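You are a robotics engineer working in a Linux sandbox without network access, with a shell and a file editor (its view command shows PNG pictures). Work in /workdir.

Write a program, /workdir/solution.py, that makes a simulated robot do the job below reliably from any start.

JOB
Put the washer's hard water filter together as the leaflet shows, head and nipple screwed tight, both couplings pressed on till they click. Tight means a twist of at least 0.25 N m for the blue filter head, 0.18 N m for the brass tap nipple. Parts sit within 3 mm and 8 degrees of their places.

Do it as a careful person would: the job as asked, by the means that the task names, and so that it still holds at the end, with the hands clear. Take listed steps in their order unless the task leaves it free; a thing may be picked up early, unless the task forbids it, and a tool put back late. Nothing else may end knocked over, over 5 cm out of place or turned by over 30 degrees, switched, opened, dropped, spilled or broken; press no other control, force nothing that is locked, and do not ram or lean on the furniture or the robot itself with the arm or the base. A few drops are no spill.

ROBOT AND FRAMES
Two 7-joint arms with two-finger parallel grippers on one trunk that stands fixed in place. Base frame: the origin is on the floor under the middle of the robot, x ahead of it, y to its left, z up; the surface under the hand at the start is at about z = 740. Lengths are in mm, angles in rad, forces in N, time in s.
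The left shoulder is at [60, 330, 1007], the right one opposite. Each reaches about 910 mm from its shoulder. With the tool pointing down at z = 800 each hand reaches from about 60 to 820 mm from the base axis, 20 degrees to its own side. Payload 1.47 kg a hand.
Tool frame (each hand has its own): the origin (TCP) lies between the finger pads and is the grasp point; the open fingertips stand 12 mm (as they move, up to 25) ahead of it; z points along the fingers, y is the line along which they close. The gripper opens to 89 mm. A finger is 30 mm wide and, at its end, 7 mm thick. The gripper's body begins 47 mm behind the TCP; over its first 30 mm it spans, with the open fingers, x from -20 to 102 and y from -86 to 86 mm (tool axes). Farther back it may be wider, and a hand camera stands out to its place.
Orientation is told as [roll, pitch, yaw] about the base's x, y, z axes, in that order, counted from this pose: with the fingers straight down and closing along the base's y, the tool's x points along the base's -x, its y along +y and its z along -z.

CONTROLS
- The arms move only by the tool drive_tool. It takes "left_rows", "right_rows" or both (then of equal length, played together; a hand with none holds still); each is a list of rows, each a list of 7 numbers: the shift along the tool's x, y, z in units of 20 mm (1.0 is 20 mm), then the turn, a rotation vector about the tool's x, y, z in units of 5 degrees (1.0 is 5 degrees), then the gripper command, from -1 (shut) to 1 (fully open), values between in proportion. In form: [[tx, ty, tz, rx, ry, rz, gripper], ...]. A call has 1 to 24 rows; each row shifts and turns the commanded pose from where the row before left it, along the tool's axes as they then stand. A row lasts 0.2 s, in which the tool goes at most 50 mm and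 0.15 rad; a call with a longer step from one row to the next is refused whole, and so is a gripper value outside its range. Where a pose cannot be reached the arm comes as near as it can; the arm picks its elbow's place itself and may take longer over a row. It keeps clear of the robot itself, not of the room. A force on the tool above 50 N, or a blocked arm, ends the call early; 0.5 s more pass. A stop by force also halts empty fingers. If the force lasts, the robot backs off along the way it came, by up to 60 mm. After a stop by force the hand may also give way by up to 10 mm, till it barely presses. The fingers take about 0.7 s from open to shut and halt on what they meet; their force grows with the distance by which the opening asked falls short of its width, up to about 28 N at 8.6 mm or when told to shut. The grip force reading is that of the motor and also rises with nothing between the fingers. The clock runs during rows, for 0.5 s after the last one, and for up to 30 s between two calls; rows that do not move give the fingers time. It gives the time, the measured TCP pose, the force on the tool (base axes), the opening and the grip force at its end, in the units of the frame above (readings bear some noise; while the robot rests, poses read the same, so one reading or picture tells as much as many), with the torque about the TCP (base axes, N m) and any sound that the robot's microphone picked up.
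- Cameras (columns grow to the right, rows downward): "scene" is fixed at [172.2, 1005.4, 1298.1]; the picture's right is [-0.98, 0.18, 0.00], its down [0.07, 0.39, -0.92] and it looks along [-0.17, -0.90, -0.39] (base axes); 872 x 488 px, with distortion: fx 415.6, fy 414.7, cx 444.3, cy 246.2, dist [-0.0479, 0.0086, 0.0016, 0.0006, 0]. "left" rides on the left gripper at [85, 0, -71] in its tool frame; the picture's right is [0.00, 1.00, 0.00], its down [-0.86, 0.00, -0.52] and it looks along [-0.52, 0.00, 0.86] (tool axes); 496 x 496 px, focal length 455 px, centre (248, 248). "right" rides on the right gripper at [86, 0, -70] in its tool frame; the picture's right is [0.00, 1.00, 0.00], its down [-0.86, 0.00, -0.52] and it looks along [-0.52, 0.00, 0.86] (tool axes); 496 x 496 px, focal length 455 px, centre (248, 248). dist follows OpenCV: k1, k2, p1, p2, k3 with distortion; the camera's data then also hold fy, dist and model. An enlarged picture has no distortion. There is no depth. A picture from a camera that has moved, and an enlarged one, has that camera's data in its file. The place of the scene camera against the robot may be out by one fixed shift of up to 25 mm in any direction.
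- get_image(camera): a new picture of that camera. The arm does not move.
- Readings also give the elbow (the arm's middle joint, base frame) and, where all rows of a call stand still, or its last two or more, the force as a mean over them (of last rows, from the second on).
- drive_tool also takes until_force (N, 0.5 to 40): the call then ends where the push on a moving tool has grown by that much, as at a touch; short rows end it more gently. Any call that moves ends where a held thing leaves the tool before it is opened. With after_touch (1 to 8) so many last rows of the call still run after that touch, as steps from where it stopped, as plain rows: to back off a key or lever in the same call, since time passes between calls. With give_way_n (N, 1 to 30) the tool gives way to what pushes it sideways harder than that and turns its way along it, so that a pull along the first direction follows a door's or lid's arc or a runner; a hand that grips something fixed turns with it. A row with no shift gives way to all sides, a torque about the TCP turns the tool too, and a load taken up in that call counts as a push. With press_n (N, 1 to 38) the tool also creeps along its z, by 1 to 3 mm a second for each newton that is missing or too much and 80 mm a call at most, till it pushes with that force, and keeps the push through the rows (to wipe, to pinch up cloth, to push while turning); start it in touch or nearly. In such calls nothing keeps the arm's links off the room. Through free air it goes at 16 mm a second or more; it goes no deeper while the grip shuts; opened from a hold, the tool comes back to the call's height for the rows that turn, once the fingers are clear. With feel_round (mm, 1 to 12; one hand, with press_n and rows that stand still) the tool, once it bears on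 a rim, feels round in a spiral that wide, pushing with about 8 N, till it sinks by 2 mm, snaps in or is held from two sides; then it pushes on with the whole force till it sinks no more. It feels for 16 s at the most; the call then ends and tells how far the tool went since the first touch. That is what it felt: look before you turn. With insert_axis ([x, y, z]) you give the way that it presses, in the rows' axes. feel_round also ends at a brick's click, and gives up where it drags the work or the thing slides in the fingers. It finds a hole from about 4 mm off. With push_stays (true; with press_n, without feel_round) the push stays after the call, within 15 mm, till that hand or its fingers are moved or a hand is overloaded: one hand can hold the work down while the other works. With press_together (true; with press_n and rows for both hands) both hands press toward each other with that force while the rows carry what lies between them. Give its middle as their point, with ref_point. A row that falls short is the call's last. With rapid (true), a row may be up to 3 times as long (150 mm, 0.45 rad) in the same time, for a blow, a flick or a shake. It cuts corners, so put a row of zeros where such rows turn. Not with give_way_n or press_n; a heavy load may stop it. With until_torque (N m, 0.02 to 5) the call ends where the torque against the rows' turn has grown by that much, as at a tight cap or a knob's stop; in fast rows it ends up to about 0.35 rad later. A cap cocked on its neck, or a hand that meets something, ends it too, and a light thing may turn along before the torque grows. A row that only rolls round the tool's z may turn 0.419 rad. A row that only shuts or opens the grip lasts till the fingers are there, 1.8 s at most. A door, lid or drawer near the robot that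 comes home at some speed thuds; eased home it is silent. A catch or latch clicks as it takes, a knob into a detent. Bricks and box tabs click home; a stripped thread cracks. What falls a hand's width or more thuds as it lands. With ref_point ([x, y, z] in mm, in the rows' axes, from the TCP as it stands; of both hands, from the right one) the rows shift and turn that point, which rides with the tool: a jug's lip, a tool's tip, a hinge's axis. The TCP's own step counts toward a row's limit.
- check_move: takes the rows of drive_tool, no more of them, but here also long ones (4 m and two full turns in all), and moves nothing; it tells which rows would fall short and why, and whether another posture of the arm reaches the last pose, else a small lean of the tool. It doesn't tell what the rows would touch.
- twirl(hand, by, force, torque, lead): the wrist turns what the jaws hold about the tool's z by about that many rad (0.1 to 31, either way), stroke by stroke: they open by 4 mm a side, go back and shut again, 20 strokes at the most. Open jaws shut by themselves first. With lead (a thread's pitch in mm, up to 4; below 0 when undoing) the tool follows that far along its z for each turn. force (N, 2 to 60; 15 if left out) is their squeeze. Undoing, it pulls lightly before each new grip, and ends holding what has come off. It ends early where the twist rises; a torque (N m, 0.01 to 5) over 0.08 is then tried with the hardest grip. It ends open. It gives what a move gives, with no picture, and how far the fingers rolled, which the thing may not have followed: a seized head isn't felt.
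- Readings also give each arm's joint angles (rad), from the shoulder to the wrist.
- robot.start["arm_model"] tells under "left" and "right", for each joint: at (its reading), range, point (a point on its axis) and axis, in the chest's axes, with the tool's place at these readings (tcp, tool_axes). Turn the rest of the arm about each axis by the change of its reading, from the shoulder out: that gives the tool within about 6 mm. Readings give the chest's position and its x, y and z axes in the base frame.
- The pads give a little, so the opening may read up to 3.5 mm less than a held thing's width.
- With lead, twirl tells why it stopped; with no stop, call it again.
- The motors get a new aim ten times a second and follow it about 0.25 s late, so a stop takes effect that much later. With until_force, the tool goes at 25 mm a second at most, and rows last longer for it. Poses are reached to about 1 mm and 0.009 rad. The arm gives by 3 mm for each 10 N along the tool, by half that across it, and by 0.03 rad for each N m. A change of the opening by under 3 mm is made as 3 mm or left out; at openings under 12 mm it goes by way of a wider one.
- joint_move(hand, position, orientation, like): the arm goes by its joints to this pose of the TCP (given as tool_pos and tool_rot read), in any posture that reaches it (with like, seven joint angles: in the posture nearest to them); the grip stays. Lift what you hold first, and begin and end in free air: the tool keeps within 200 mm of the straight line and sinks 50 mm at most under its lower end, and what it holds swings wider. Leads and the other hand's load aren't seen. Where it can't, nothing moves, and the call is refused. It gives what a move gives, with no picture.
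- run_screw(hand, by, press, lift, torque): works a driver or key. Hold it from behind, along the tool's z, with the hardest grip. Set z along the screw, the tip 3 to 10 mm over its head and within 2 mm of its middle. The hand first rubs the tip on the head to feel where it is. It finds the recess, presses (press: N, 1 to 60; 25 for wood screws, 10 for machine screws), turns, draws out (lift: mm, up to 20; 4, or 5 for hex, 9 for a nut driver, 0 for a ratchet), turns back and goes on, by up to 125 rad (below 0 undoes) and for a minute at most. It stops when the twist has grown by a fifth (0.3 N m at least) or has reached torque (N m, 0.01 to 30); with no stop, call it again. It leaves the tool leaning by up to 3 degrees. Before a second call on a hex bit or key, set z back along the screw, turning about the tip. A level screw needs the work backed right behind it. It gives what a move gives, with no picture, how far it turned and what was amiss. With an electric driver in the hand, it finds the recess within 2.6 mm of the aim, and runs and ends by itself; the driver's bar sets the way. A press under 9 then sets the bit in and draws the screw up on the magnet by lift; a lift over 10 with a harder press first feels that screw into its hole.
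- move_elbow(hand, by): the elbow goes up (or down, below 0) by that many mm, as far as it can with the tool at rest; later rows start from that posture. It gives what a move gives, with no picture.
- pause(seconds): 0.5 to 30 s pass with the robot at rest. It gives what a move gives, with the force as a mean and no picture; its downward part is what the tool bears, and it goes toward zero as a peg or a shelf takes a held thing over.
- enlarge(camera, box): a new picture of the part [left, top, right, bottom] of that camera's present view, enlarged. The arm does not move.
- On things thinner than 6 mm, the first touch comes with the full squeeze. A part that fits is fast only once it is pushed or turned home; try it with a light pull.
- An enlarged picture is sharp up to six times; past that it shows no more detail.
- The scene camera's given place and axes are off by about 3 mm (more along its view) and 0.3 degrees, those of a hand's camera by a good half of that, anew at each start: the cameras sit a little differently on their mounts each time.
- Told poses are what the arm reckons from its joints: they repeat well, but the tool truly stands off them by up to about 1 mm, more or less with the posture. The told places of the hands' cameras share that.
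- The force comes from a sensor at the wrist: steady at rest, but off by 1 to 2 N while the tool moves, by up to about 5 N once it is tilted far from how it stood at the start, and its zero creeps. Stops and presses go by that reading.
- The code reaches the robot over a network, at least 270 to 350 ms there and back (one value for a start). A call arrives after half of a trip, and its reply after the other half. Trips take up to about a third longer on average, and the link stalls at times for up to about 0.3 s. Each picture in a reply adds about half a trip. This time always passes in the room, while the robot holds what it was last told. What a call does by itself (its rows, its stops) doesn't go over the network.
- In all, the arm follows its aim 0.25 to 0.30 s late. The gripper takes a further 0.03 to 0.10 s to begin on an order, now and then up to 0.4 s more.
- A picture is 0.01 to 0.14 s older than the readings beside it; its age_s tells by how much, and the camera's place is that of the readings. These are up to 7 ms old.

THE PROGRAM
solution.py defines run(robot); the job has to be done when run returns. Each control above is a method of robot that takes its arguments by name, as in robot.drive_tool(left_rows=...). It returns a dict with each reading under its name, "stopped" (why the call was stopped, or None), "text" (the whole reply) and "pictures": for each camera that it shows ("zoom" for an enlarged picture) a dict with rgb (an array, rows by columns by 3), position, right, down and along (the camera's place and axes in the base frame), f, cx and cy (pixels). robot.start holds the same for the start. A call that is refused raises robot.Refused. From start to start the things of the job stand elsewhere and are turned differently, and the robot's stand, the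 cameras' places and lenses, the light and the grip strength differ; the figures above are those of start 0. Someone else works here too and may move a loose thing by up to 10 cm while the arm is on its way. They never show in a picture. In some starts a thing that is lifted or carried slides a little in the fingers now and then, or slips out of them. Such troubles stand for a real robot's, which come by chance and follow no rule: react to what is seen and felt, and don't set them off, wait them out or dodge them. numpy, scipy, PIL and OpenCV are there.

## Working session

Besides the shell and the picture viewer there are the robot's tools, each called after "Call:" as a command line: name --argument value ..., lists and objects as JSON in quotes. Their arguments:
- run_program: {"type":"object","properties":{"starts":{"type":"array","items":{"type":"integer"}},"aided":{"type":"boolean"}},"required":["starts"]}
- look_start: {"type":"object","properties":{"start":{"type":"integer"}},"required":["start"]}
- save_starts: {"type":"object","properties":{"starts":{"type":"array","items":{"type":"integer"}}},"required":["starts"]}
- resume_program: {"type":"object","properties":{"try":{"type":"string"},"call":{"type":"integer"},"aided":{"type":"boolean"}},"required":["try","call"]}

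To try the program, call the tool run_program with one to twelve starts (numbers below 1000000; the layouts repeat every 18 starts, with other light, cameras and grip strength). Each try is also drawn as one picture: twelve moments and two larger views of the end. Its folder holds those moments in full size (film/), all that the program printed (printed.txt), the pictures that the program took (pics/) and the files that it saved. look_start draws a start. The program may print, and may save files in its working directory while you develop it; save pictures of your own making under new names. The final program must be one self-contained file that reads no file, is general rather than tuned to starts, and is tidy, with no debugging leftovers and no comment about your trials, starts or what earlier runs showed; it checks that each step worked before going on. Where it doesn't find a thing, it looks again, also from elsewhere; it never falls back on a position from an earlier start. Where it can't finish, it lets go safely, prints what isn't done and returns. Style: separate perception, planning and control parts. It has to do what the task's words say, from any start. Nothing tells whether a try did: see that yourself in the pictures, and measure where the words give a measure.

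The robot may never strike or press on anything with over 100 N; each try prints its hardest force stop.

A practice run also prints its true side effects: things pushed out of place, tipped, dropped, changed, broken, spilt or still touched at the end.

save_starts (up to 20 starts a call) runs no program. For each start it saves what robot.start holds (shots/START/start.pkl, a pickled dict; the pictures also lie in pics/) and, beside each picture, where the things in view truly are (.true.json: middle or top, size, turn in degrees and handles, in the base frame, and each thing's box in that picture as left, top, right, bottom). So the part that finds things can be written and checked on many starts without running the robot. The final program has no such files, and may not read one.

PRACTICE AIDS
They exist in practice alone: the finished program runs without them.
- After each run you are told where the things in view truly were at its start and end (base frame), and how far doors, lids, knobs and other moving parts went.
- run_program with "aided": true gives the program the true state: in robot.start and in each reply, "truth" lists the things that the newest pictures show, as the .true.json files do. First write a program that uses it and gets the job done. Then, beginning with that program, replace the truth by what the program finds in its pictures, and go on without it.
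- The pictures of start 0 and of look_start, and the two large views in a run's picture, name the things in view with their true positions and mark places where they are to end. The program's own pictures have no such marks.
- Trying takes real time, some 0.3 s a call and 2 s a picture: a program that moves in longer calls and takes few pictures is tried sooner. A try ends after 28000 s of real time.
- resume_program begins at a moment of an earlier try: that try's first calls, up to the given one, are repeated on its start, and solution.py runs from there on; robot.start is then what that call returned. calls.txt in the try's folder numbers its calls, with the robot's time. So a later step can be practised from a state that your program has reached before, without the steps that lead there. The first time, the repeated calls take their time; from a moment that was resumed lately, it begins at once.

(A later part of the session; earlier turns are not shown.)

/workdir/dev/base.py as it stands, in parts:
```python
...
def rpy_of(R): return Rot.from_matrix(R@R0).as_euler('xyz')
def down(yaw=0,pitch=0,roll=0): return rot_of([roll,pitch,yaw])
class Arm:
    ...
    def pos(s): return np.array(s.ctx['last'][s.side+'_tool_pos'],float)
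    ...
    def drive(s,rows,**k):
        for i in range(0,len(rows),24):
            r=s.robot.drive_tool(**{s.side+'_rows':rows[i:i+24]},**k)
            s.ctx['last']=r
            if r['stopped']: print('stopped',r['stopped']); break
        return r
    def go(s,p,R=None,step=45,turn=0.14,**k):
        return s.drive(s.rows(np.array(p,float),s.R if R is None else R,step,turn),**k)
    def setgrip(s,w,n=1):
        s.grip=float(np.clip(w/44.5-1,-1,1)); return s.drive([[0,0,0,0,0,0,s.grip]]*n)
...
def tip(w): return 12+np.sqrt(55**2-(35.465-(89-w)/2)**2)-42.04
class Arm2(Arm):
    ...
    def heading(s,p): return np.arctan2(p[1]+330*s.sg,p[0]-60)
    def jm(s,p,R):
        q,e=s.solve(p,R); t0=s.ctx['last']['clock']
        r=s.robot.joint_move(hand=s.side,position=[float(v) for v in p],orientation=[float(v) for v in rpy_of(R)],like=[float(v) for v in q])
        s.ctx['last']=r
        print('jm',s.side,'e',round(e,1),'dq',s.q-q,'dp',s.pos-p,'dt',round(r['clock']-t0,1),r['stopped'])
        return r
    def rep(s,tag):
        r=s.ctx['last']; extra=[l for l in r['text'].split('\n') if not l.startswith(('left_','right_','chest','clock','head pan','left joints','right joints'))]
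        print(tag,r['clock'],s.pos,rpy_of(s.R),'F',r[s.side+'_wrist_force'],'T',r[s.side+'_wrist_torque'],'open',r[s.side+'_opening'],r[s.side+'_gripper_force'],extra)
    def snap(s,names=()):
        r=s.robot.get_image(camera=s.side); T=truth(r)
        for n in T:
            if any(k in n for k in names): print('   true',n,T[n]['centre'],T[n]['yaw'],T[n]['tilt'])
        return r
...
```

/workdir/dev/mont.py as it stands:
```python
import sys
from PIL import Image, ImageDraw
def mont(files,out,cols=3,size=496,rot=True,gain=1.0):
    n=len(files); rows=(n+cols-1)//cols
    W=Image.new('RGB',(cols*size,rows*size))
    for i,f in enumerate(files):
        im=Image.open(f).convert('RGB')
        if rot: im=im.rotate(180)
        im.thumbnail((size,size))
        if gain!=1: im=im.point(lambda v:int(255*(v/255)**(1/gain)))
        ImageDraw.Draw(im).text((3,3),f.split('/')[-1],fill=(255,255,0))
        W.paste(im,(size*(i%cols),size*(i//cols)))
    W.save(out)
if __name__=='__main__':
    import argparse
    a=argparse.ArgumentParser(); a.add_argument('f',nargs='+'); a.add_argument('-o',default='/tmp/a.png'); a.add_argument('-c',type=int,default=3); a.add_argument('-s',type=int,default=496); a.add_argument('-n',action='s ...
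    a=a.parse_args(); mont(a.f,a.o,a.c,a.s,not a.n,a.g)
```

Call:
run_program --starts '[3]' --aided true

```text
start 3: the program crashed; ended at 97 s after 72 calls; force stops 0; side effects: none; picture: runs/005_start3/film.png
truly, at the start (base frame, mm): clear filter bowl middle [427.0, -190.0, 791.0], turned 178.0 degrees; steel strainer middle [597.0, -159.0, 746.0], turned -6.0 degrees; white pleated cartridge middle [421.0, 139.0, 758.0], turned 92.0 degrees; green divider middle [458.0, 62.0, 746.0], turned -132.0 degrees; orange descaler cartridge middle [541.0, 236.0, 753.0], turned -10.0 degrees; black sealing ring middle [571.0, 31.0, 755.0], turned -74.0 degrees; red screen washer middle [475.0, -271.0, 747.0], turned -19.0 degrees; blue filter head middle [404.0, -81.0, 755.0], turned -97.0 degrees; brass tap nipple middle [616.0, -211.0, 754.0], turned 177.0 degrees; yellow hose coupling middle [438.0, -383.0, 752.0], turned 170.0 degrees; grey hose coupling middle [586.0, -359.0, 752.0], turned -152.0 degrees; wooden ring rest middle [571.0, 31.0, 746.0], turned -74.0 degrees; leaflet middle [825.0, -19.0, 873.0], turned -70.0 degrees
truly, at the end (base frame, mm): clear filter bowl middle [428.0, -190.0, 791.0], turned 178.0 degrees; steel strainer middle [448.0, -190.0, 758.0], turned 1.0 degrees; white pleated cartridge middle [448.0, -191.0, 782.0], turned 61.0 degrees; green divider middle [447.0, -191.0, 806.0], turned -157.0 degrees; orange descaler cartridge middle [541.0, 236.0, 753.0], turned -10.0 degrees; black sealing ring middle [571.0, 31.0, 755.0], turned -74.0 degrees; red screen washer middle [475.0, -271.0, 747.0], turned -19.0 degrees; blue filter head middle [404.0, -81.0, 755.0], turned -97.0 degrees; brass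 tap nipple middle [616.0, -211.0, 754.0], turned 177.0 degrees; yellow hose coupling middle [438.0, -383.0, 752.0], turned 170.0 degrees; grey hose coupling middle [586.0, -359.0, 752.0], turned -152.0 degrees; wooden ring rest middle [571.0, 31.0, 746.0], turned -74.0 degrees; white guide roller middle [590.0, 420.0, 748.0], turned -90.0 degrees; white guide roller middle [590.0, 470.0, 748.0], turned -90.0 degrees; white guide roller middle [590.0, 520.0, 748.0], turned -90.0 degrees; black spacer middle [645.0, 465.0, 749.0], turned -90.0 degrees
leated cartridge [448.0, -190.0, 782.0] 61.0 0
jm right e 0.0 dq [ 0.    0.   -0.01 -0.    0.01  0.   -0.01] dp [ 1.1 -0.8 -0.2] dt 2.5 None
at 82.9 [457.8  62.4 769.2] [ 0.    0.   -0.21] F [0.1, 0.1, 0.0] T [-0.01, 0.02, 0.01] open 38.0 0.0 []
grip 84.3 [458.   62.1 769.4] [ 0.    0.   -0.21] F [0.1, 0.1, 0.3] T [-0.03, 0.01, 0.01] open 18.0 26.9 []
   true green divider [458.0, 62.0, 746.0] -132.0 0
   true clear filter bowl [428.0, -190.0, 791.0] 178.0 0
   true green divider [447.0, -190.0, 852.0] -157.0 0
above 89.4 [ 447.2 -190.5  874.8] [ 0.    0.   -0.65] F [-0.5, 0.3, -0.3] T [-0.04, -0.07, 0.01] open 18.0 27.9 []
stopped stopped in row 6 (right hand): the force on the tool changed by as much as was asked; the commanded pose now lies on the row's line, as far along as the tool got
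in 92.4 [ 447.1 -190.5  866.8] [ 0.    0.   -0.65] F [-0.4, 0.3, 0.9] T [-0.07, -0.02, 0.0] open 18.0 28.3 ["stopped in row 6 (right hand): the force on the tool changed by as much as was asked; the commanded pose now lies on the row's line, as far along as the tool got"]
   true clear filter bowl [428.0, -190.0, 791.0] 178.0 0
   true green divider [447.0, -190.0, 844.0] -157.0 0
open 94.1 [ 447.1 -190.5  866.9] [ 0.    0.   -0.65] F [-0.2, 0.4, 0.3] T [-0.05, -0.02, 0.0] open 28.1 0.0 []
up 95.3 [ 446.4 -191.   929.7] [-0.    0.   -0.66] F [0.1, 0.3, -0.3] T [-0.05, 0.01, 0.0] open 28.1 0.1 []
   true clear filter bowl [428.0, -190.0, 791.0] 178.0 0
   true green divider [447.0, -191.0, 806.0] -157.0 0
Traceback (most recent call last):
  File "solution.py", line 133, in run
    insert('orange descaler cartridge',37,26,8,16)
    ~~~~~~^^^^^^^^^^^^^^^^^^^^^^^^^^^^^^^^^^^^^^^^
  File "solution.py", line 123, in insert
    A.go([A.pos[0],A.pos[1],930]); A.jm([c[0],c[1],930],R); A.setgrip(w+20)
                                   ~~~~^^^^^^^^^^^^^^^^^^^
  File "solution.py", line 93, in jm
    r=s.robot.joint_move(hand=s.side,position=[float(v) for v in p],orientation=[float(v) for v in rpy_of(R)],like=[float(v) for v in q])
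Refused: it found no way there; nothing moved
```

```bash
cd /workdir; cat runs/005_start3/printed.txt
```

```text
jm left e 0.0 dq [ 0.01 -0.   -0.01  0.   -0.   -0.    0.  ] dp [-0.4  0.  -0.2] dt 2.1 None
jm right e 0.0 dq [-0.07 -0.01  0.07  0.01 -0.02 -0.01  0.01] dp [-0.4 -0.3  0.2] dt 6.5 None
stopped stopped in row 6 (right hand): the force on the tool changed by as much as was asked; the commanded pose now lies on the row's line, as far along as the tool got
touch 89 11.998479694203972 13.3 [ 520.1 -100.1  752.3] [-0.   -0.   -0.54] F [-0.2, -0.3, 0.6] T [0.03, -0.03, 0.01] open 88.8 0.0 ["stopped in row 6 (right hand): the force on the tool changed by as much as was asked; the commanded pose now lies on the row's line, as far along as the tool got"]
stopped stopped in row 7 (right hand): the force on the tool changed by as much as was asked; the commanded pose now lies on the row's line, as far along as the tool got
touch 55 21.767757865014772 19.6 [520.1 -99.4 761.9] [-0.    0.   -0.54] F [0.2, 0.0, 0.3] T [0.0, 0.0, 0.0] open 54.8 0.2 ["stopped in row 7 (right hand): the force on the tool changed by as much as was asked; the commanded pose now lies on the row's line, as far along as the tool got"]
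stopped stopped in row 6 (right hand): the force on the tool changed by as much as was asked; the commanded pose now lies on the row's line, as far along as the tool got
touch 37 24.139458976626933 25.4 [520.2 -99.5 764.3] [-0.   -0.   -0.54] F [0.1, 0.0, 0.3] T [-0.01, 0.01, 0.0] open 36.9 0.0 ["stopped in row 6 (right hand): the force on the tool changed by as much as was asked; the commanded pose now lies on the row's line, as far along as the tool got"]
stopped stopped in row 7 (right hand): the force on the tool changed by as much as was asked; the commanded pose now lies on the row's line, as far along as the tool got
touch 18 24.95998886363524 31.4 [520.1 -99.9 765. ] [-0.   -0.   -0.54] F [-0.2, 0.0, 0.8] T [0.0, 0.01, 0.01] open 18.0 0.1 ["stopped in row 7 (right hand): the force on the tool changed by as much as was asked; the commanded pose now lies on the row's line, as far along as the tool got"]
jm right e 0.0 dq [-0.04  0.    0.04 -0.   -0.01  0.    0.01] dp [0.7 0.1 0.7] dt 1.4 None
at 39.7 [ 597.7 -159.   770.2] [-0.    0.   -0.69] F [0.1, 0.0, 0.1] T [0.01, 0.01, 0.01] open 38.0 0.1 []
grip 41.1 [ 595.9 -158.9  770. ] [-0.    0.   -0.69] F [0.0, 0.2, 0.3] T [-0.01, 0.0, 0.01] open 18.0 27.5 []
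   true steel strainer [596.0, -159.0, 746.0] -6.0 0
   true clear filter bowl [427.0, -190.0, 791.0] 178.0 0
   true steel strainer [447.0, -191.0, 852.0] -4.0 0
above 47.4 [ 446.8 -190.4  876.4] [-0.    0.   -0.65] F [0.1, 0.3, -0.2] T [-0.03, 0.02, 0.0] open 18.0 27.7 []
stopped stopped in row 7 (right hand): the force on the tool changed by as much as was asked; the commanded pose now lies on the row's line, as far along as the tool got
in 50.2 [ 446.9 -190.4  866.8] [ 0.   -0.   -0.65] F [-0.2, 0.6, 0.7] T [-0.02, -0.01, 0.02] open 18.0 28.2 ["stopped in row 7 (right hand): the force on the tool changed by as much as was asked; the commanded pose now lies on the row's line, as far along as the tool got"]
   true clear filter bowl [427.0, -190.0, 791.0] 178.0 0
   true steel strainer [448.0, -191.0, 843.0] -4.0 0
open 51.8 [ 447.  -190.6  866.9] [ 0.   -0.   -0.65] F [0.2, 0.2, 0.4] T [-0.04, 0.0, 0.01] open 28.1 0.0 []
up 53.1 [ 446.6 -189.9  929.7] [ 0.    0.   -0.66] F [0.1, -0.3, 0.0] T [0.04, 0.01, 0.01] open 28.1 0.2 []
   true clear filter bowl [427.0, -190.0, 791.0] 178.0 0
   true steel strainer [448.0, -190.0, 758.0] 1.0 0
jm right e 0.0 dq [-0.04 -0.    0.05  0.   -0.03 -0.    0.02] dp [-0.8  0.6 -0.1] dt 2.1 None
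at 60.5 [420.6 138.7 789.3] [-0.    0.01 -0.08] F [-0.2, 0.1, 0.0] T [-0.02, -0.02, 0.01] open 56.8 0.0 []
grip 61.9 [420.1 139.2 790.3] [ 0.    0.   -0.08] F [-0.1, 0.1, 0.1] T [-0.01, -0.01, 0.01] open 36.9 27.9 []
   true white pleated cartridge [421.0, 139.0, 758.0] 92.0 0
   true clear filter bowl [427.0, -190.0, 791.0] 178.0 0
   true white pleated cartridge [447.0, -190.0, 863.0] 59.0 0
above 67.2 [ 446.8 -191.   895.7] [ 0.01  0.   -0.66] F [-0.4, 0.2, -0.3] T [-0.01, -0.06, 0.01] open 36.9 28.0 []
in 71.3 [ 447.4 -190.2  868. ] [-0.    0.   -0.66] F [0.1, 0.2, -0.1] T [0.0, 0.01, 0.0] open 36.9 27.8 []
   true clear filter bowl [428.0, -190.0, 791.0] 178.0 0
   true white pleated cartridge [448.0, -191.0, 836.0] 59.0 1
open 73.0 [ 447.3 -190.2  868. ] [-0.    0.   -0.66] F [0.1, 0.1, 0.0] T [-0.01, 0.01, 0.0] open 46.8 0.1 []
up 74.2 [ 446.2 -190.8  929.6] [ 0.    0.   -0.66] F [-0.2, 0.0, -0.1] T [0.0, -0.03, 0.02] open 46.8 0.1 []
   true clear filter bowl [428.0, -190.0, 791.0] 178.0 0
   true white pleated cartridge [448.0, -190.0, 782.0] 61.0 0
jm right e 0.0 dq [ 0.    0.   -0.01 -0.    0.01  0.   -0.01] dp [ 1.1 -0.8 -0.2] dt 2.5 None
at 82.9 [457.8  62.4 769.2] [ 0.    0.   -0.21] F [0.1, 0.1, 0.0] T [-0.01, 0.02, 0.01] open 38.0 0.0 []
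grip 84.3 [458.   62.1 769.4] [ 0.    0.   -0.21] F [0.1, 0.1, 0.3] T [-0.03, 0.01, 0.01] open 18.0 26.9 []
   true green divider [458.0, 62.0, 746.0] -132.0 0
   true clear filter bowl [428.0, -190.0, 791.0] 178.0 0
   true green divider [447.0, -190.0, 852.0] -157.0 0
above 89.4 [ 447.2 -190.5  874.8] [ 0.    0.   -0.65] F [-0.5, 0.3, -0.3] T [-0.04, -0.07, 0.01] open 18.0 27.9 []
stopped stopped in row 6 (right hand): the force on the tool changed by as much as was asked; the commanded pose now lies on the row's line, as far along as the tool got
in 92.4 [ 447.1 -190.5  866.8] [ 0.    0.   -0.65] F [-0.4, 0.3, 0.9] T [-0.07, -0.02, 0.0] open 18.0 28.3 ["stopped in row 6 (right hand): the force on the tool changed by as much as was asked; the commanded pose now lies on the row's line, as far along as the tool got"]
   true clear filter bowl [428.0, -190.0, 791.0] 178.0 0
   true green divider [447.0, -190.0, 844.0] -157.0 0
open 94.1 [ 447.1 -190.5  866.9] [ 0.    0.   -0.65] F [-0.2, 0.4, 0.3] T [-0.05, -0.02, 0.0] open 28.1 0.0 []
up 95.3 [ 446.4 -191.   929.7] [-0.    0.   -0.66] F [0.1, 0.3, -0.3] T [-0.05, 0.01, 0.0] open 28.1 0.1 []
   true clear filter bowl [428.0, -190.0, 791.0] 178.0 0
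   true green divider [447.0, -191.0, 806.0] -157.0 0
Traceback (most recent call last):
  File "solution.py", line 133, in run
    insert('orange descaler cartridge',37,26,8,16)
    ~~~~~~^^^^^^^^^^^^^^^^^^^^^^^^^^^^^^^^^^^^^^^^
  File "solution.py", line 123, in insert
    A.go([A.pos[0],A.pos[1],930]); A.jm([c[0],c[1],930],R); A.setgrip(w+20)
                                   ~~~~^^^^^^^^^^^^^^^^^^^
  File "solution.py", line 93, in jm
    r=s.robot.joint_move(hand=s.side,position=[float(v) for v in p],orientation=[float(v) for v in rpy_of(R)],like=[float(v) for v in q])
Refused: it found no way there; nothing moved
```

```bash
cd /workdir; tail -4 runs/005_start3/calls.txt; cat dev/base.py > solution.py; cat >> solution.py <<'EOF'
def run(robot):
    ctx={'last':robot.start}
    L=Arm2(robot,'left',ctx);A=Arm2(robot,'right',ctx)
    ax=np.array([447.6,-190.6,740])
    L.jm([300,560,1050],down(2.0))
    for i in range(4):
        A.drive([[0,0,0,0,0,0,A.grip]]); print(A.pos)
    for i in range(6):
        A.drive([[0,0,-0.5*(-1)**i,0,0,0,A.grip]]); print(A.pos,rpy_of(A.R)*1000)
    def insert(name,c,w,top,grab,lower,yaw=None,ask=0,rel=10):
        H=top
        R=down(A.heading(c)-1.0 if yaw is None else yaw)
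        A.go([A.pos[0],A.pos[1],930]); A.jm([c[0],c[1],930],R); A.setgrip(w+20)
        z=740+H-grab+tip(w)
        A.go([c[0],c[1],z+30],R);A.go([c[0],c[1],z],R); A.rep('at'); A.setgrip(ask); A.rep('grip'); A.snap([name])
        return z
    z=insert('orange',[541,236],37,26,8,16)
    R=A.R;A.go(A.pos+[0,0,125]); R=down(A.heading(ax)-1.0)
    A.go([ax[0],ax[1],z+125],R);A.go([ax[0],ax[1],z+106],R)
    A.go([ax[0],ax[1],z+102-16],R,step=2,until_force=4); A.rep('in')
    A.setgrip(47);A.go([ax[0],ax[1],930],R);A.snap(['orange','bowl'])
    z=insert('ring',[571,31],55,18,7,0,yaw=np.radians(-74),ask=54)
    for w in (51,):
        A.setgrip(w); A.rep('grip'); A.snap(['ring'])
    A.go(A.pos+[0,0,30]); A.snap(['ring'])
    A.go(A.pos+[0,0,85]); R=down(A.heading(ax)-1.0)
    A.go([ax[0],ax[1],z+115],R);A.go([ax[0],ax[1],z-13+106],R); A.snap(['ring'])
    A.go([ax[0],ax[1],z-13+88],R,step=2,until_force=4); A.rep('in'); A.snap(['ring','bowl'])
    A.setgrip(70);A.go([ax[0],ax[1],930],R);A.snap(['ring','bowl'])
    z=insert('head',[404,-81],55,19,15,0)
    A.go(A.pos+[0,0,125]); R=down(A.heading(ax)-1.0)
    A.go([ax[0],ax[1],z+125],R);A.go([ax[0],ax[1],z+106],R); A.snap(['head'])
    A.go([ax[0],ax[1],z+90],R,step=2,until_force=6); A.rep('in'); A.snap(['head','bowl'])
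EOF
```

```text
68 94.1 s drive_tool
69 95.3 s drive_tool
70 95.6 s get_image
71 96.8 s drive_tool
```

Call:
resume_program --try "005_start3" --call 71 --aided true

```text
start 3: the program crashed; ended at 111 s after 13 calls; force stops 0; side effects: none; picture: runs/006_start3/film.png
truly, at the start (base frame, mm): clear filter bowl middle [427.0, -190.0, 791.0], turned 178.0 degrees; steel strainer middle [597.0, -159.0, 746.0], turned -6.0 degrees; white pleated cartridge middle [421.0, 139.0, 758.0], turned 92.0 degrees; green divider middle [458.0, 62.0, 746.0], turned -132.0 degrees; orange descaler cartridge middle [541.0, 236.0, 753.0], turned -10.0 degrees; black sealing ring middle [571.0, 31.0, 755.0], turned -74.0 degrees; red screen washer middle [475.0, -271.0, 747.0], turned -19.0 degrees; blue filter head middle [404.0, -81.0, 755.0], turned -97.0 degrees; brass tap nipple middle [616.0, -211.0, 754.0], turned 177.0 degrees; yellow hose coupling middle [438.0, -383.0, 752.0], turned 170.0 degrees; grey hose coupling middle [586.0, -359.0, 752.0], turned -152.0 degrees; wooden ring rest middle [571.0, 31.0, 746.0], turned -74.0 degrees; leaflet middle [825.0, -19.0, 873.0], turned -70.0 degrees
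truly, at the end (base frame, mm): clear filter bowl middle [428.0, -190.0, 791.0], turned 178.0 degrees; steel strainer middle [448.0, -190.0, 758.0], turned 1.0 degrees; white pleated cartridge middle [448.0, -191.0, 782.0], turned 61.0 degrees; green divider middle [447.0, -191.0, 806.0], turned -157.0 degrees; orange descaler cartridge middle [541.0, 236.0, 753.0], turned -10.0 degrees; black sealing ring middle [571.0, 31.0, 755.0], turned -74.0 degrees; red screen washer middle [475.0, -271.0, 747.0], turned -19.0 degrees; blue filter head middle [404.0, -81.0, 755.0], turned -97.0 degrees; brass tap nipple middle [616.0, -211.0, 754.0], turned 177.0 degrees; yellow hose coupling middle [438.0, -383.0, 752.0], turned 170.0 degrees; grey hose coupling middle [586.0, -359.0, 752.0], turned -152.0 degrees; wooden ring rest middle [571.0, 31.0, 746.0], turned -74.0 degrees; white guide roller middle [590.0, 520.0, 748.0], turned -90.0 degrees; leaflet middle [825.0, -19.0, 873.0], turned -70.0 degrees; white guide roller middle [590.0, 470.0, 748.0], turned -90.0 degrees; white guide roller middle [590.0, 420.0, 748.0], turned -90.0 degrees
jm left e 0.0 dq [ 0.  0.  0. -0. -0.  0.  0.] dp [0.1 0.7 0.5] dt 1.9 None
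[ 446.8 -190.5  929.7]
[ 446.8 -190.5  929.7]
[ 446.8 -190.5  929.7]
[ 446.8 -190.5  929.7]
[ 446.6 -190.6  940.1] [  -4.    0. -663.]
[ 446.5 -190.6  930. ] [  -5.    0. -663.]
[ 446.7 -190.8  939.9] [  -4.    0. -663.]
[ 446.4 -190.7  929.8] [  -5.    0. -663.]
[ 447.3 -190.9  939.5] [  -4.    0. -663.]
[ 446.3 -190.7  930.4] [  -5.    0. -662.]
Traceback (most recent call last):
  File "solution.py", line 126, in run
    z=insert('orange',[541,236],37,26,8,16)
  File "solution.py", line 122, in insert
    A.go([A.pos[0],A.pos[1],930]); A.jm([c[0],c[1],930],R); A.setgrip(w+20)
                                   ~~~~^^^^^^^^^^^^^^^^^^^
  File "solution.py", line 93, in jm
    r=s.robot.joint_move(hand=s.side,position=[float(v) for v in p],orientation=[float(v) for v in rpy_of(R)],like=[float(v) for v in q])
Refused: it found no way there; nothing moved
```

```bash
cd /workdir; ls runs; cat runs/006*/printed.txt | cut -c1-250
```

```text
002_start3
003_start3
004_start3
005_start3
006_start3
jm left e 0.0 dq [ 0.  0.  0. -0. -0.  0.  0.] dp [0.1 0.7 0.5] dt 1.9 None
[ 446.8 -190.5  929.7]
[ 446.8 -190.5  929.7]
[ 446.8 -190.5  929.7]
[ 446.8 -190.5  929.7]
[ 446.6 -190.6  940.1] [  -4.    0. -663.]
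[ 446.5 -190.6  930. ] [  -5.    0. -663.]
[ 446.7 -190.8  939.9] [  -4.    0. -663.]
[ 446.4 -190.7  929.8] [  -5.    0. -663.]
[ 447.3 -190.9  939.5] [  -4.    0. -663.]
[ 446.3 -190.7  930.4] [  -5.    0. -662.]
Traceback (most recent call last):
  File "solution.py", line 126, in run
    z=insert('orange',[541,236],37,26,8,16)
  File "solution.py", line 122, in insert
    A.go([A.pos[0],A.pos[1],930]); A.jm([c[0],c[1],930],R); A.setgrip(w+20)
                                   ~~~~^^^^^^^^^^^^^^^^^^^
  File "solution.py", line 93, in jm
    r=s.robot.joint_move(hand=s.side,position=[float(v) for v in p],orientation=[float(v) for v in rpy_of(R)],like=[float(v) for v in q])
Refused: it found no way there; nothing moved
```

```bash
cd /workdir; python3 - <<'EOF'
s=open('solution.py').read()
s=s.replace("    L.jm([300,560,1050],down(2.0))\n","    RA=A; A.jm([350,-400,1000],down(-1.5)); A=L\n")
s=s.replace("range(4)","range(0)").replace("range(6)","range(0)")
s=s.replace("A.heading(c)-1.0","A.heading(c)-1.0*A.sg").replace("A.heading(ax)-1.0","A.heading(ax)-1.0*A.sg")
s=s.replace("    z=insert('ring'","    L.jm([400,330,1000],down(1.57)); A=RA\n    z=insert('ring'")
open('solution.py','w').write(s)
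EOF
```

```text
(no output)
```

Call:
resume_program --try "005_start3" --call 71 --aided true

```text
start 3: the program ran to its end; ended at 166 s after 49 calls; force stops 0; side effects: filter head is still touched; picture: runs/007_start3/film.png
truly, at the start (base frame, mm): clear filter bowl middle [427.0, -190.0, 791.0], turned 178.0 degrees; steel strainer middle [597.0, -159.0, 746.0], turned -6.0 degrees; white pleated cartridge middle [421.0, 139.0, 758.0], turned 92.0 degrees; green divider middle [458.0, 62.0, 746.0], turned -132.0 degrees; orange descaler cartridge middle [541.0, 236.0, 753.0], turned -10.0 degrees; black sealing ring middle [571.0, 31.0, 755.0], turned -74.0 degrees; red screen washer middle [475.0, -271.0, 747.0], turned -19.0 degrees; blue filter head middle [404.0, -81.0, 755.0], turned -97.0 degrees; brass tap nipple middle [616.0, -211.0, 754.0], turned 177.0 degrees; yellow hose coupling middle [438.0, -383.0, 752.0], turned 170.0 degrees; grey hose coupling middle [586.0, -359.0, 752.0], turned -152.0 degrees; wooden ring rest middle [571.0, 31.0, 746.0], turned -74.0 degrees; leaflet middle [825.0, -19.0, 873.0], turned -70.0 degrees
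truly, at the end (base frame, mm): clear filter bowl middle [428.0, -189.0, 791.0], turned 178.0 degrees; steel strainer middle [448.0, -189.0, 758.0], turned 1.0 degrees; white pleated cartridge middle [448.0, -190.0, 782.0], turned 61.0 degrees; green divider middle [448.0, -190.0, 806.0], turned -157.0 degrees; orange descaler cartridge middle [448.0, -190.0, 825.0], turned -51.0 degrees; black sealing ring middle [571.0, 31.0, 755.0], turned -74.0 degrees; red screen washer middle [475.0, -271.0, 747.0], turned -19.0 degrees; blue filter head middle [448.0, -190.0, 856.0], turned -113.0 degrees; brass tap nipple middle [616.0, -211.0, 754.0], turned 177.0 degrees; yellow hose coupling middle [438.0, -383.0, 752.0], turned 170.0 degrees; grey hose coupling middle [586.0, -359.0, 752.0], turned -152.0 degrees; wooden ring rest middle [571.0, 31.0, 746.0], turned -74.0 degrees; white guide roller middle [590.0, 420.0, 748.0], turned -90.0 degrees; white guide roller middle [590.0, 470.0, 748.0], turned -90.0 degrees; black spacer middle [645.0, 465.0, 749.0], turned -90.0 degrees; leaflet middle [825.0, -19.0, 873.0], turned -70.0 degrees
2 27.2 []
   true clear filter bowl [428.0, -190.0, 791.0] 178.0 0
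   true orange descaler cartridge [448.0, -191.0, 825.0] -52.0 0
jm left e 0.0 dq [ 0.01 -0.01 -0.01  0.01 -0.   -0.    0.01] dp [-0.5  0.2 -0.2] dt 2.9 None
jm right e 0.0 dq [-0.02  0.    0.03  0.   -0.02 -0.    0.01] dp [ 0.   0.5 -0.5] dt 2.6 None
at 131.4 [570.9  31.6 773.2] [ 0.    0.   -1.29] F [0.1, 0.4, 0.2] T [-0.04, 0.01, 0.01] open 74.8 0.0 []
grip 132.7 [571.2  31.4 772.3] [-0.  -0.  -1.3] F [0.0, 0.2, 0.0] T [-0.02, -0.01, 0.0] open 54.5 0.1 []
   true black sealing ring [571.0, 31.0, 756.0] -74.0 0
   true wooden ring rest [571.0, 31.0, 746.0] -74.0 0
grip 134.3 [571.2  31.4 772.3] [-0.  -0.  -1.3] F [-0.1, 0.1, 0.1] T [-0.03, 0.0, 0.0] open 51.6 0.5 []
   true black sealing ring [571.0, 31.0, 755.0] -74.0 0
   true wooden ring rest [571.0, 31.0, 746.0] -74.0 0
   true black sealing ring [571.0, 31.0, 757.0] -74.0 1
   true wooden ring rest [571.0, 31.0, 746.0] -74.0 0
   true black sealing ring [571.0, 31.0, 755.0] -74.0 0
   true wooden ring rest [571.0, 31.0, 746.0] -74.0 0
in 145.5 [ 447.2 -190.5  848.6] [-0.   -0.   -0.66] F [-0.9, 0.0, 2.5] T [0.03, -0.06, 0.02] open 51.1 0.0 []
   true clear filter bowl [428.0, -190.0, 791.0] 178.0 0
   true black sealing ring [571.0, 31.0, 755.0] -74.0 0
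   true wooden ring rest [571.0, 31.0, 746.0] -74.0 0
   true clear filter bowl [428.0, -189.0, 791.0] 178.0 0
   true black sealing ring [571.0, 31.0, 755.0] -74.0 0
   true wooden ring rest [571.0, 31.0, 746.0] -74.0 0
jm right e 0.0 dq [-0.02  0.    0.02  0.    0.    0.   -0.  ] dp [ 0.3 -0.7  0.3] dt 2.2 None
at 156.5 [404.4 -80.4 765.9] [ 0.   -0.   -0.37] F [-0.1, 0.2, -0.2] T [-0.03, -0.03, 0.01] open 75.2 0.1 []
grip 158.5 [404.4 -80.4 766.1] [ 0.   -0.01 -0.38] F [-0.6, 0.0, 2.4] T [-0.1, 0.0, -0.01] open 54.8 28.2 []
   true blue filter head [404.0, -80.0, 756.0] -98.0 0
   true blue filter head [448.0, -190.0, 862.0] -114.0 1
stopped stopped in row 5 (right hand): the force on the tool changed by as much as was asked; the commanded pose now lies on the row's line, as far along as the tool got
in 165.1 [ 448.2 -189.8  866.3] [ 0.   -0.   -0.65] F [-0.1, 0.4, 0.0] T [-0.05, -0.01, 0.0] open 54.8 27.9 ["stopped in row 5 (right hand): the force on the tool changed by as much as was asked; the commanded pose now lies on the row's line, as far along as the tool got"]
   true clear filter bowl [428.0, -189.0, 791.0] 178.0 0
   true blue filter head [448.0, -190.0, 856.0] -113.0 0
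```

```bash
cd /workdir; cat runs/007*/printed.txt | cut -c1-200; python3 dev/mont.py $(ls runs/007*/pics/*t.png | tail -12) -c 4 -g 1.3
```

```text
jm right e 0.0 dq [ 0.03 -0.   -0.03  0.   -0.01 -0.    0.01] dp [-0.2 -0.4  0.1] dt 1.8 None
jm left e 0.0 dq [-0.02 -0.    0.02 -0.   -0.   -0.   -0.  ] dp [ 0.1  1.5 -0.1] dt 2.6 None
at 106.9 [540.9 236.7 782.5] [0.   0.   0.81] F [0.3, -0.3, -0.1] T [0.05, 0.04, 0.01] open 56.8 0.1 []
grip 108.9 [540.5 236.6 782.4] [0.   0.   0.81] F [0.2, -0.1, -0.1] T [0.01, 0.03, 0.01] open 37.2 27.6 []
   true orange descaler cartridge [541.0, 237.0, 753.0] -10.0 0
in 118.0 [ 448.  -190.4  867.7] [0.   0.   0.07] F [0.1, -0.1, -0.4] T [0.01, 0.03, 0.01] open 37.2 27.2 []
   true clear filter bowl [428.0, -190.0, 791.0] 178.0 0
   true orange descaler cartridge [448.0, -191.0, 825.0] -52.0 0
jm left e 0.0 dq [ 0.01 -0.01 -0.01  0.01 -0.   -0.    0.01] dp [-0.5  0.2 -0.2] dt 2.9 None
jm right e 0.0 dq [-0.02  0.    0.03  0.   -0.02 -0.    0.01] dp [ 0.   0.5 -0.5] dt 2.6 None
at 131.4 [570.9  31.6 773.2] [ 0.    0.   -1.29] F [0.1, 0.4, 0.2] T [-0.04, 0.01, 0.01] open 74.8 0.0 []
grip 132.7 [571.2  31.4 772.3] [-0.  -0.  -1.3] F [0.0, 0.2, 0.0] T [-0.02, -0.01, 0.0] open 54.5 0.1 []
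   true black sealing ring [571.0, 31.0, 756.0] -74.0 0
   true wooden ring rest [571.0, 31.0, 746.0] -74.0 0
grip 134.3 [571.2  31.4 772.3] [-0.  -0.  -1.3] F [-0.1, 0.1, 0.1] T [-0.03, 0.0, 0.0] open 51.6 0.5 []
   true black sealing ring [571.0, 31.0, 755.0] -74.0 0
   true wooden ring rest [571.0, 31.0, 746.0] -74.0 0
   true black sealing ring [571.0, 31.0, 757.0] -74.0 1
   true wooden ring rest [571.0, 31.0, 746.0] -74.0 0
   true black sealing ring [571.0, 31.0, 755.0] -74.0 0
   true wooden ring rest [571.0, 31.0, 746.0] -74.0 0
in 145.5 [ 447.2 -190.5  848.6] [-0.   -0.   -0.66] F [-0.9, 0.0, 2.5] T [0.03, -0.06, 0.02] open 51.1 0.0 []
   true clear filter bowl [428.0, -190.0, 791.0] 178.0 0
   true black sealing ring [571.0, 31.0, 755.0] -74.0 0
   true wooden ring rest [571.0, 31.0, 746.0] -74.0 0
   true clear filter bowl [428.0, -189.0, 791.0] 178.0 0
   true black sealing ring [571.0, 31.0, 755.0] -74.0 0
   true wooden ring rest [571.0, 31.0, 746.0] -74.0 0
jm right e 0.0 dq [-0.02  0.    0.02  0.    0.    0.   -0.  ] dp [ 0.3 -0.7  0.3] dt 2.2 None
at 156.5 [404.4 -80.4 765.9] [ 0.   -0.   -0.37] F [-0.1, 0.2, -0.2] T [-0.03, -0.03, 0.01] open 75.2 0.1 []
grip 158.5 [404.4 -80.4 766.1] [ 0.   -0.01 -0.38] F [-0.6, 0.0, 2.4] T [-0.1, 0.0, -0.01] open 54.8 28.2 []
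   true blue filter head [404.0, -80.0, 756.0] -98.0 0
   true blue filter head [448.0, -190.0, 862.0] -114.0 1
stopped stopped in row 5 (right hand): the force on the tool changed by as much as was asked; the commanded pose now lies on the row's line, as far along as the tool got
in 165.1 [ 448.2 -189.8  866.3] [ 0.   -0.   -0.65] F [-0.1, 0.4, 0.0] T [-0.05, -0.01, 0.0] open 54.8 27.9 ["stopped in row 5 (right hand): the force on the tool changed by as much as was asked; the 
   true clear filter bowl [428.0, -189.0, 791.0] 178.0 0
   true blue filter head [448.0, -190.0, 856.0] -113.0 0
```

View /tmp/a.png

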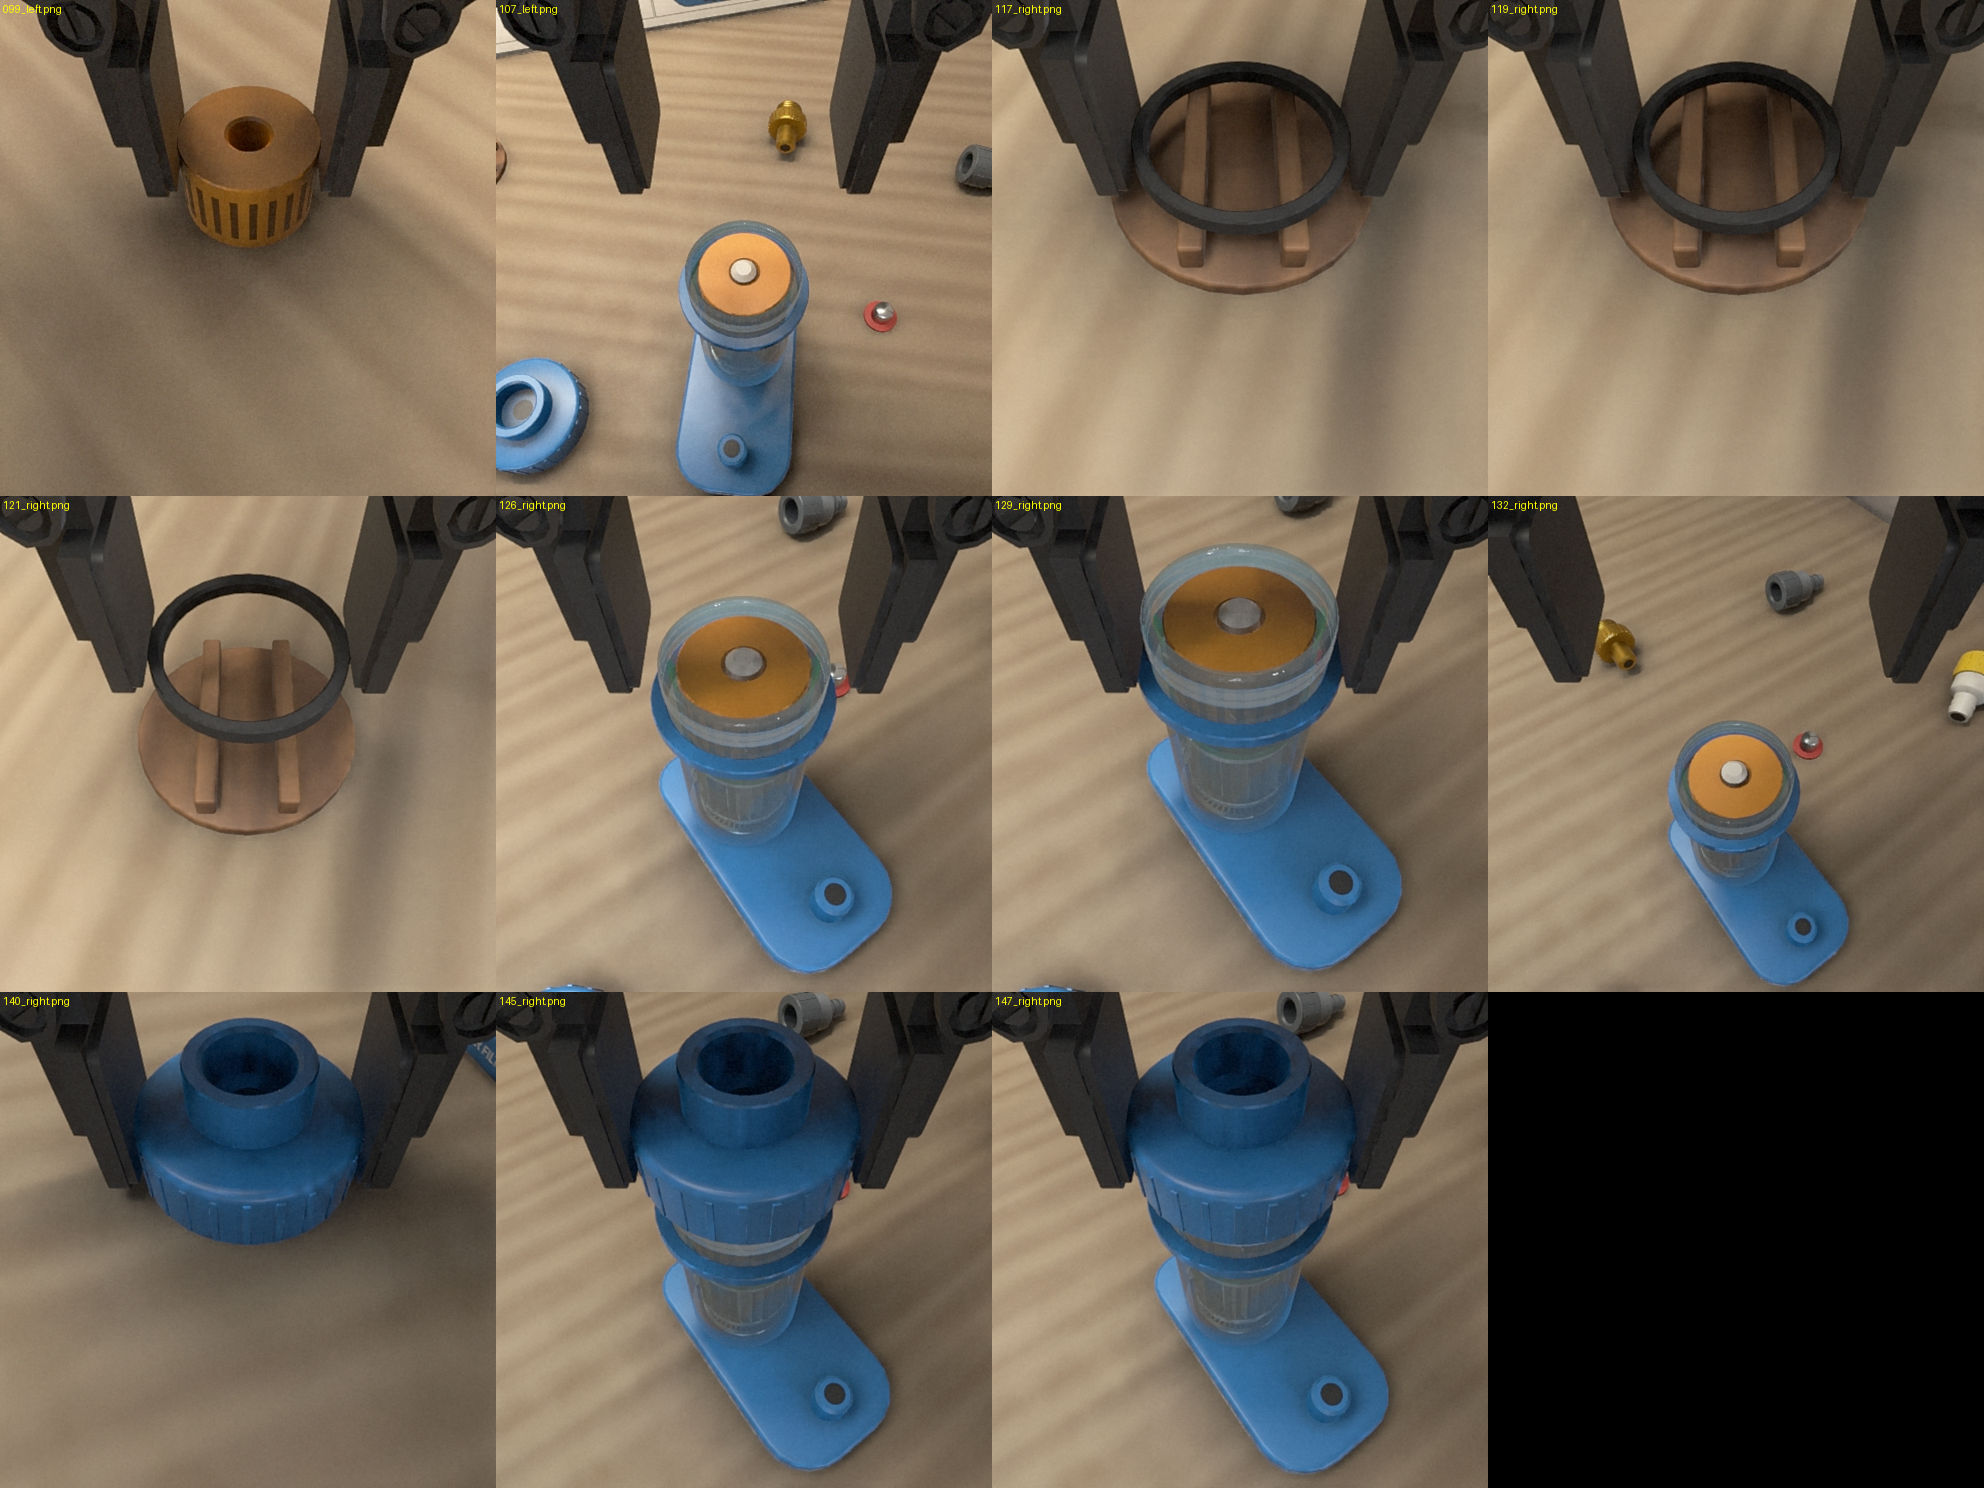

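```bash
cd /workdir; grep -n "" runs/007_start3/calls.txt | sed -n 80,95p; cat dev/base.py > solution.py; cat >> solution.py <<'EOF'
def run(robot):
    ctx={'last':robot.start}
    L=Arm2(robot,'left',ctx);A=Arm2(robot,'right',ctx)
    ax=np.array([447.6,-190.4,740])
    c=np.array([571,31,740.]); R=down(np.radians(-74)); off=23*R[:,1]
    A.setgrip(24); z=15+tip(9)
    A.go(c+off+[0,0,z+20],R);A.go(c+off+[0,0,z],R); A.snap(['ring']); A.setgrip(0); A.rep('grip'); A.snap(['ring'])
    A.go(A.pos+[0,0,110]); R=down(A.heading(ax)-1.0); off=23*R[:,1]
    A.go(ax+off+[0,0,z+110],R);A.go(ax+off+[0,0,z-13+107],R); A.snap(['ring'])
    A.go(ax+off+[0,0,z-13+95],R,step=2,until_force=3); A.rep('in'); A.snap(['ring','bowl'])
    A.setgrip(18);A.snap(['ring','bowl']);A.go([ax[0],ax[1],930],R);A.snap(['ring','bowl'])
    c=[404,-81]; R=down(A.heading(c)-1.0); z=740+6+tip(55)
    A.jm([c[0],c[1],930],R); A.setgrip(70); A.go([c[0],c[1],z+30],R);A.go([c[0],c[1],z],R); A.setgrip(0); A.rep('grip')
    A.go(A.pos+[0,0,125]); R=down(A.heading(ax)-1.0)
    A.go([ax[0],ax[1],z+125],R);A.go([ax[0],ax[1],z+106],R)
    A.go([ax[0],ax[1],z+90],R,step=2,until_force=6); A.rep('in'); A.snap(['head','bowl'])
    for i in range(3):
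        ctx['last']=r=robot.twirl(hand='right',by=6.28,force=20,torque=0.32,lead=3); A.rep('twirl'); print(A.q); A.snap(['head','bowl','ring'])
EOF
```

```text
80:80 110.9 s drive_tool
81:81 113.9 s drive_tool
82:82 114.9 s drive_tool
83:83 118.0 s drive_tool
84:84 119.2 s drive_tool
85:85 120.5 s drive_tool
86:86 120.7 s get_image
87:87 123.4 s joint_move
88:88 124.7 s drive_tool
89:89 127.3 s joint_move
90:90 128.8 s drive_tool
91:91 130.4 s drive_tool
92:92 131.4 s drive_tool
93:93 132.7 s drive_tool
94:94 132.9 s get_image
95:95 134.3 s drive_tool
```

Call:
resume_program --try "007_start3" --call 89 --aided true

```text
start 3: the program ran to its end; ended at 237 s after 32 calls; force stops 0; side effects: none; picture: runs/008_start3/film.png
truly, at the start (base frame, mm): clear filter bowl middle [427.0, -190.0, 791.0], turned 178.0 degrees; steel strainer middle [597.0, -159.0, 746.0], turned -6.0 degrees; white pleated cartridge middle [421.0, 139.0, 758.0], turned 92.0 degrees; green divider middle [458.0, 62.0, 746.0], turned -132.0 degrees; orange descaler cartridge middle [541.0, 236.0, 753.0], turned -10.0 degrees; black sealing ring middle [571.0, 31.0, 755.0], turned -74.0 degrees; red screen washer middle [475.0, -271.0, 747.0], turned -19.0 degrees; blue filter head middle [404.0, -81.0, 755.0], turned -97.0 degrees; brass tap nipple middle [616.0, -211.0, 754.0], turned 177.0 degrees; yellow hose coupling middle [438.0, -383.0, 752.0], turned 170.0 degrees; grey hose coupling middle [586.0, -359.0, 752.0], turned -152.0 degrees; wooden ring rest middle [571.0, 31.0, 746.0], turned -74.0 degrees; leaflet middle [825.0, -19.0, 873.0], turned -70.0 degrees
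truly, at the end (base frame, mm): clear filter bowl middle [456.0, -173.0, 791.0], turned 59.0 degrees; steel strainer middle [446.0, -190.0, 758.0], turned -118.0 degrees; white pleated cartridge middle [446.0, -190.0, 782.0], turned -58.0 degrees; green divider middle [446.0, -190.0, 806.0], turned 82.0 degrees; orange descaler cartridge middle [446.0, -190.0, 825.0], turned -173.0 degrees; black sealing ring middle [572.0, 31.0, 755.0], turned -72.0 degrees; red screen washer middle [475.0, -271.0, 747.0], turned -19.0 degrees; blue filter head middle [446.0, -190.0, 850.0], turned -113.0 degrees; yellow hose coupling middle [438.0, -383.0, 752.0], turned 170.0 degrees; grey hose coupling middle [586.0, -359.0, 752.0], turned -152.0 degrees; wooden ring rest middle [571.0, 31.0, 746.0], turned -74.0 degrees; white guide roller middle [590.0, 420.0, 748.0], turned -90.0 degrees; white guide roller middle [590.0, 470.0, 748.0], turned -90.0 degrees; white guide roller middle [590.0, 520.0, 748.0], turned -90.0 degrees; black spacer middle [645.0, 465.0, 749.0], turned -90.0 degrees; wing nut middle [702.0, 435.0, 750.0], turned -75.0 degrees
[428.0, -190.0, 791.0] 178.0 0
   true black sealing ring [572.0, 31.0, 755.0] -72.0 0
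   true wooden ring rest [571.0, 31.0, 746.0] -74.0 0
   true clear filter bowl [428.0, -190.0, 791.0] 178.0 0
   true black sealing ring [572.0, 31.0, 755.0] -72.0 0
   true wooden ring rest [571.0, 31.0, 746.0] -74.0 0
   true clear filter bowl [428.0, -190.0, 791.0] 178.0 0
   true black sealing ring [572.0, 31.0, 755.0] -72.0 0
   true wooden ring rest [571.0, 31.0, 746.0] -74.0 0
jm right e 0.0 dq [-0.01  0.    0.01 -0.   -0.    0.01  0.  ] dp [-0.3  0.2  0. ] dt 1.8 None
grip 151.8 [403.5 -81.9 767.4] [ 0.   -0.   -0.37] F [-0.3, 0.2, 0.0] T [-0.04, -0.05, 0.01] open 54.8 27.9 []
stopped stopped in row 6 (right hand): the force on the tool changed by as much as was asked; the commanded pose now lies on the row's line, as far along as the tool got
in 157.8 [ 448.2 -190.   867.2] [ 0.   -0.01 -0.66] F [-0.2, 0.2, 0.3] T [-0.06, -0.01, -0.01] open 54.8 27.9 ["stopped in row 6 (right hand): the force on the tool changed by as much as was asked; the commanded pose now lies on the row's line, as far along as the tool got"]
   true clear filter bowl [428.0, -189.0, 791.0] 179.0 0
   true blue filter head [448.0, -190.0, 855.0] -114.0 0
twirl 177.7 [ 447.4 -190.2  866. ] [-0.    0.    2.49] F [-0.2, 0.3, -0.2] T [-0.03, -0.03, 0.01] open 67.2 0.0 ['fingers rolled: 6.283', 'strokes: 3']
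[ 0.29 -0.04  0.06  2.41  0.    0.78  0.99]
   true clear filter bowl [466.0, -195.0, 791.0] -15.0 0
   true black sealing ring [572.0, 31.0, 755.0] -72.0 0
   true blue filter head [447.0, -190.0, 854.0] -113.0 0
   true wooden ring rest [571.0, 31.0, 746.0] -74.0 0
twirl 207.0 [ 447.  -190.   864.9] [-0.    0.01  2.49] F [-0.4, 0.2, -0.1] T [-0.01, -0.06, 0.01] open 68.0 0.0 ['fingers rolled: 6.283', 'strokes: 4']
[ 0.23 -0.05  0.12  2.42  0.    0.76  0.99]
   true clear filter bowl [428.0, -196.0, 791.0] -164.0 0
   true black sealing ring [572.0, 31.0, 755.0] -72.0 0
   true blue filter head [447.0, -190.0, 852.0] -113.0 0
   true wooden ring rest [571.0, 31.0, 746.0] -74.0 0
twirl 236.2 [ 446.3 -190.1  863.7] [-0.    0.01  2.49] F [-0.4, 0.1, -0.1] T [-0.01, -0.04, 0.01] open 68.0 0.1 ['fingers rolled: 6.283', 'strokes: 4']
[ 0.19 -0.05  0.15  2.42 -0.    0.76  1.  ]
   true clear filter bowl [456.0, -173.0, 791.0] 59.0 0
   true black sealing ring [572.0, 31.0, 755.0] -72.0 0
   true blue filter head [446.0, -190.0, 850.0] -113.0 0
   true wooden ring rest [571.0, 31.0, 746.0] -74.0 0
```

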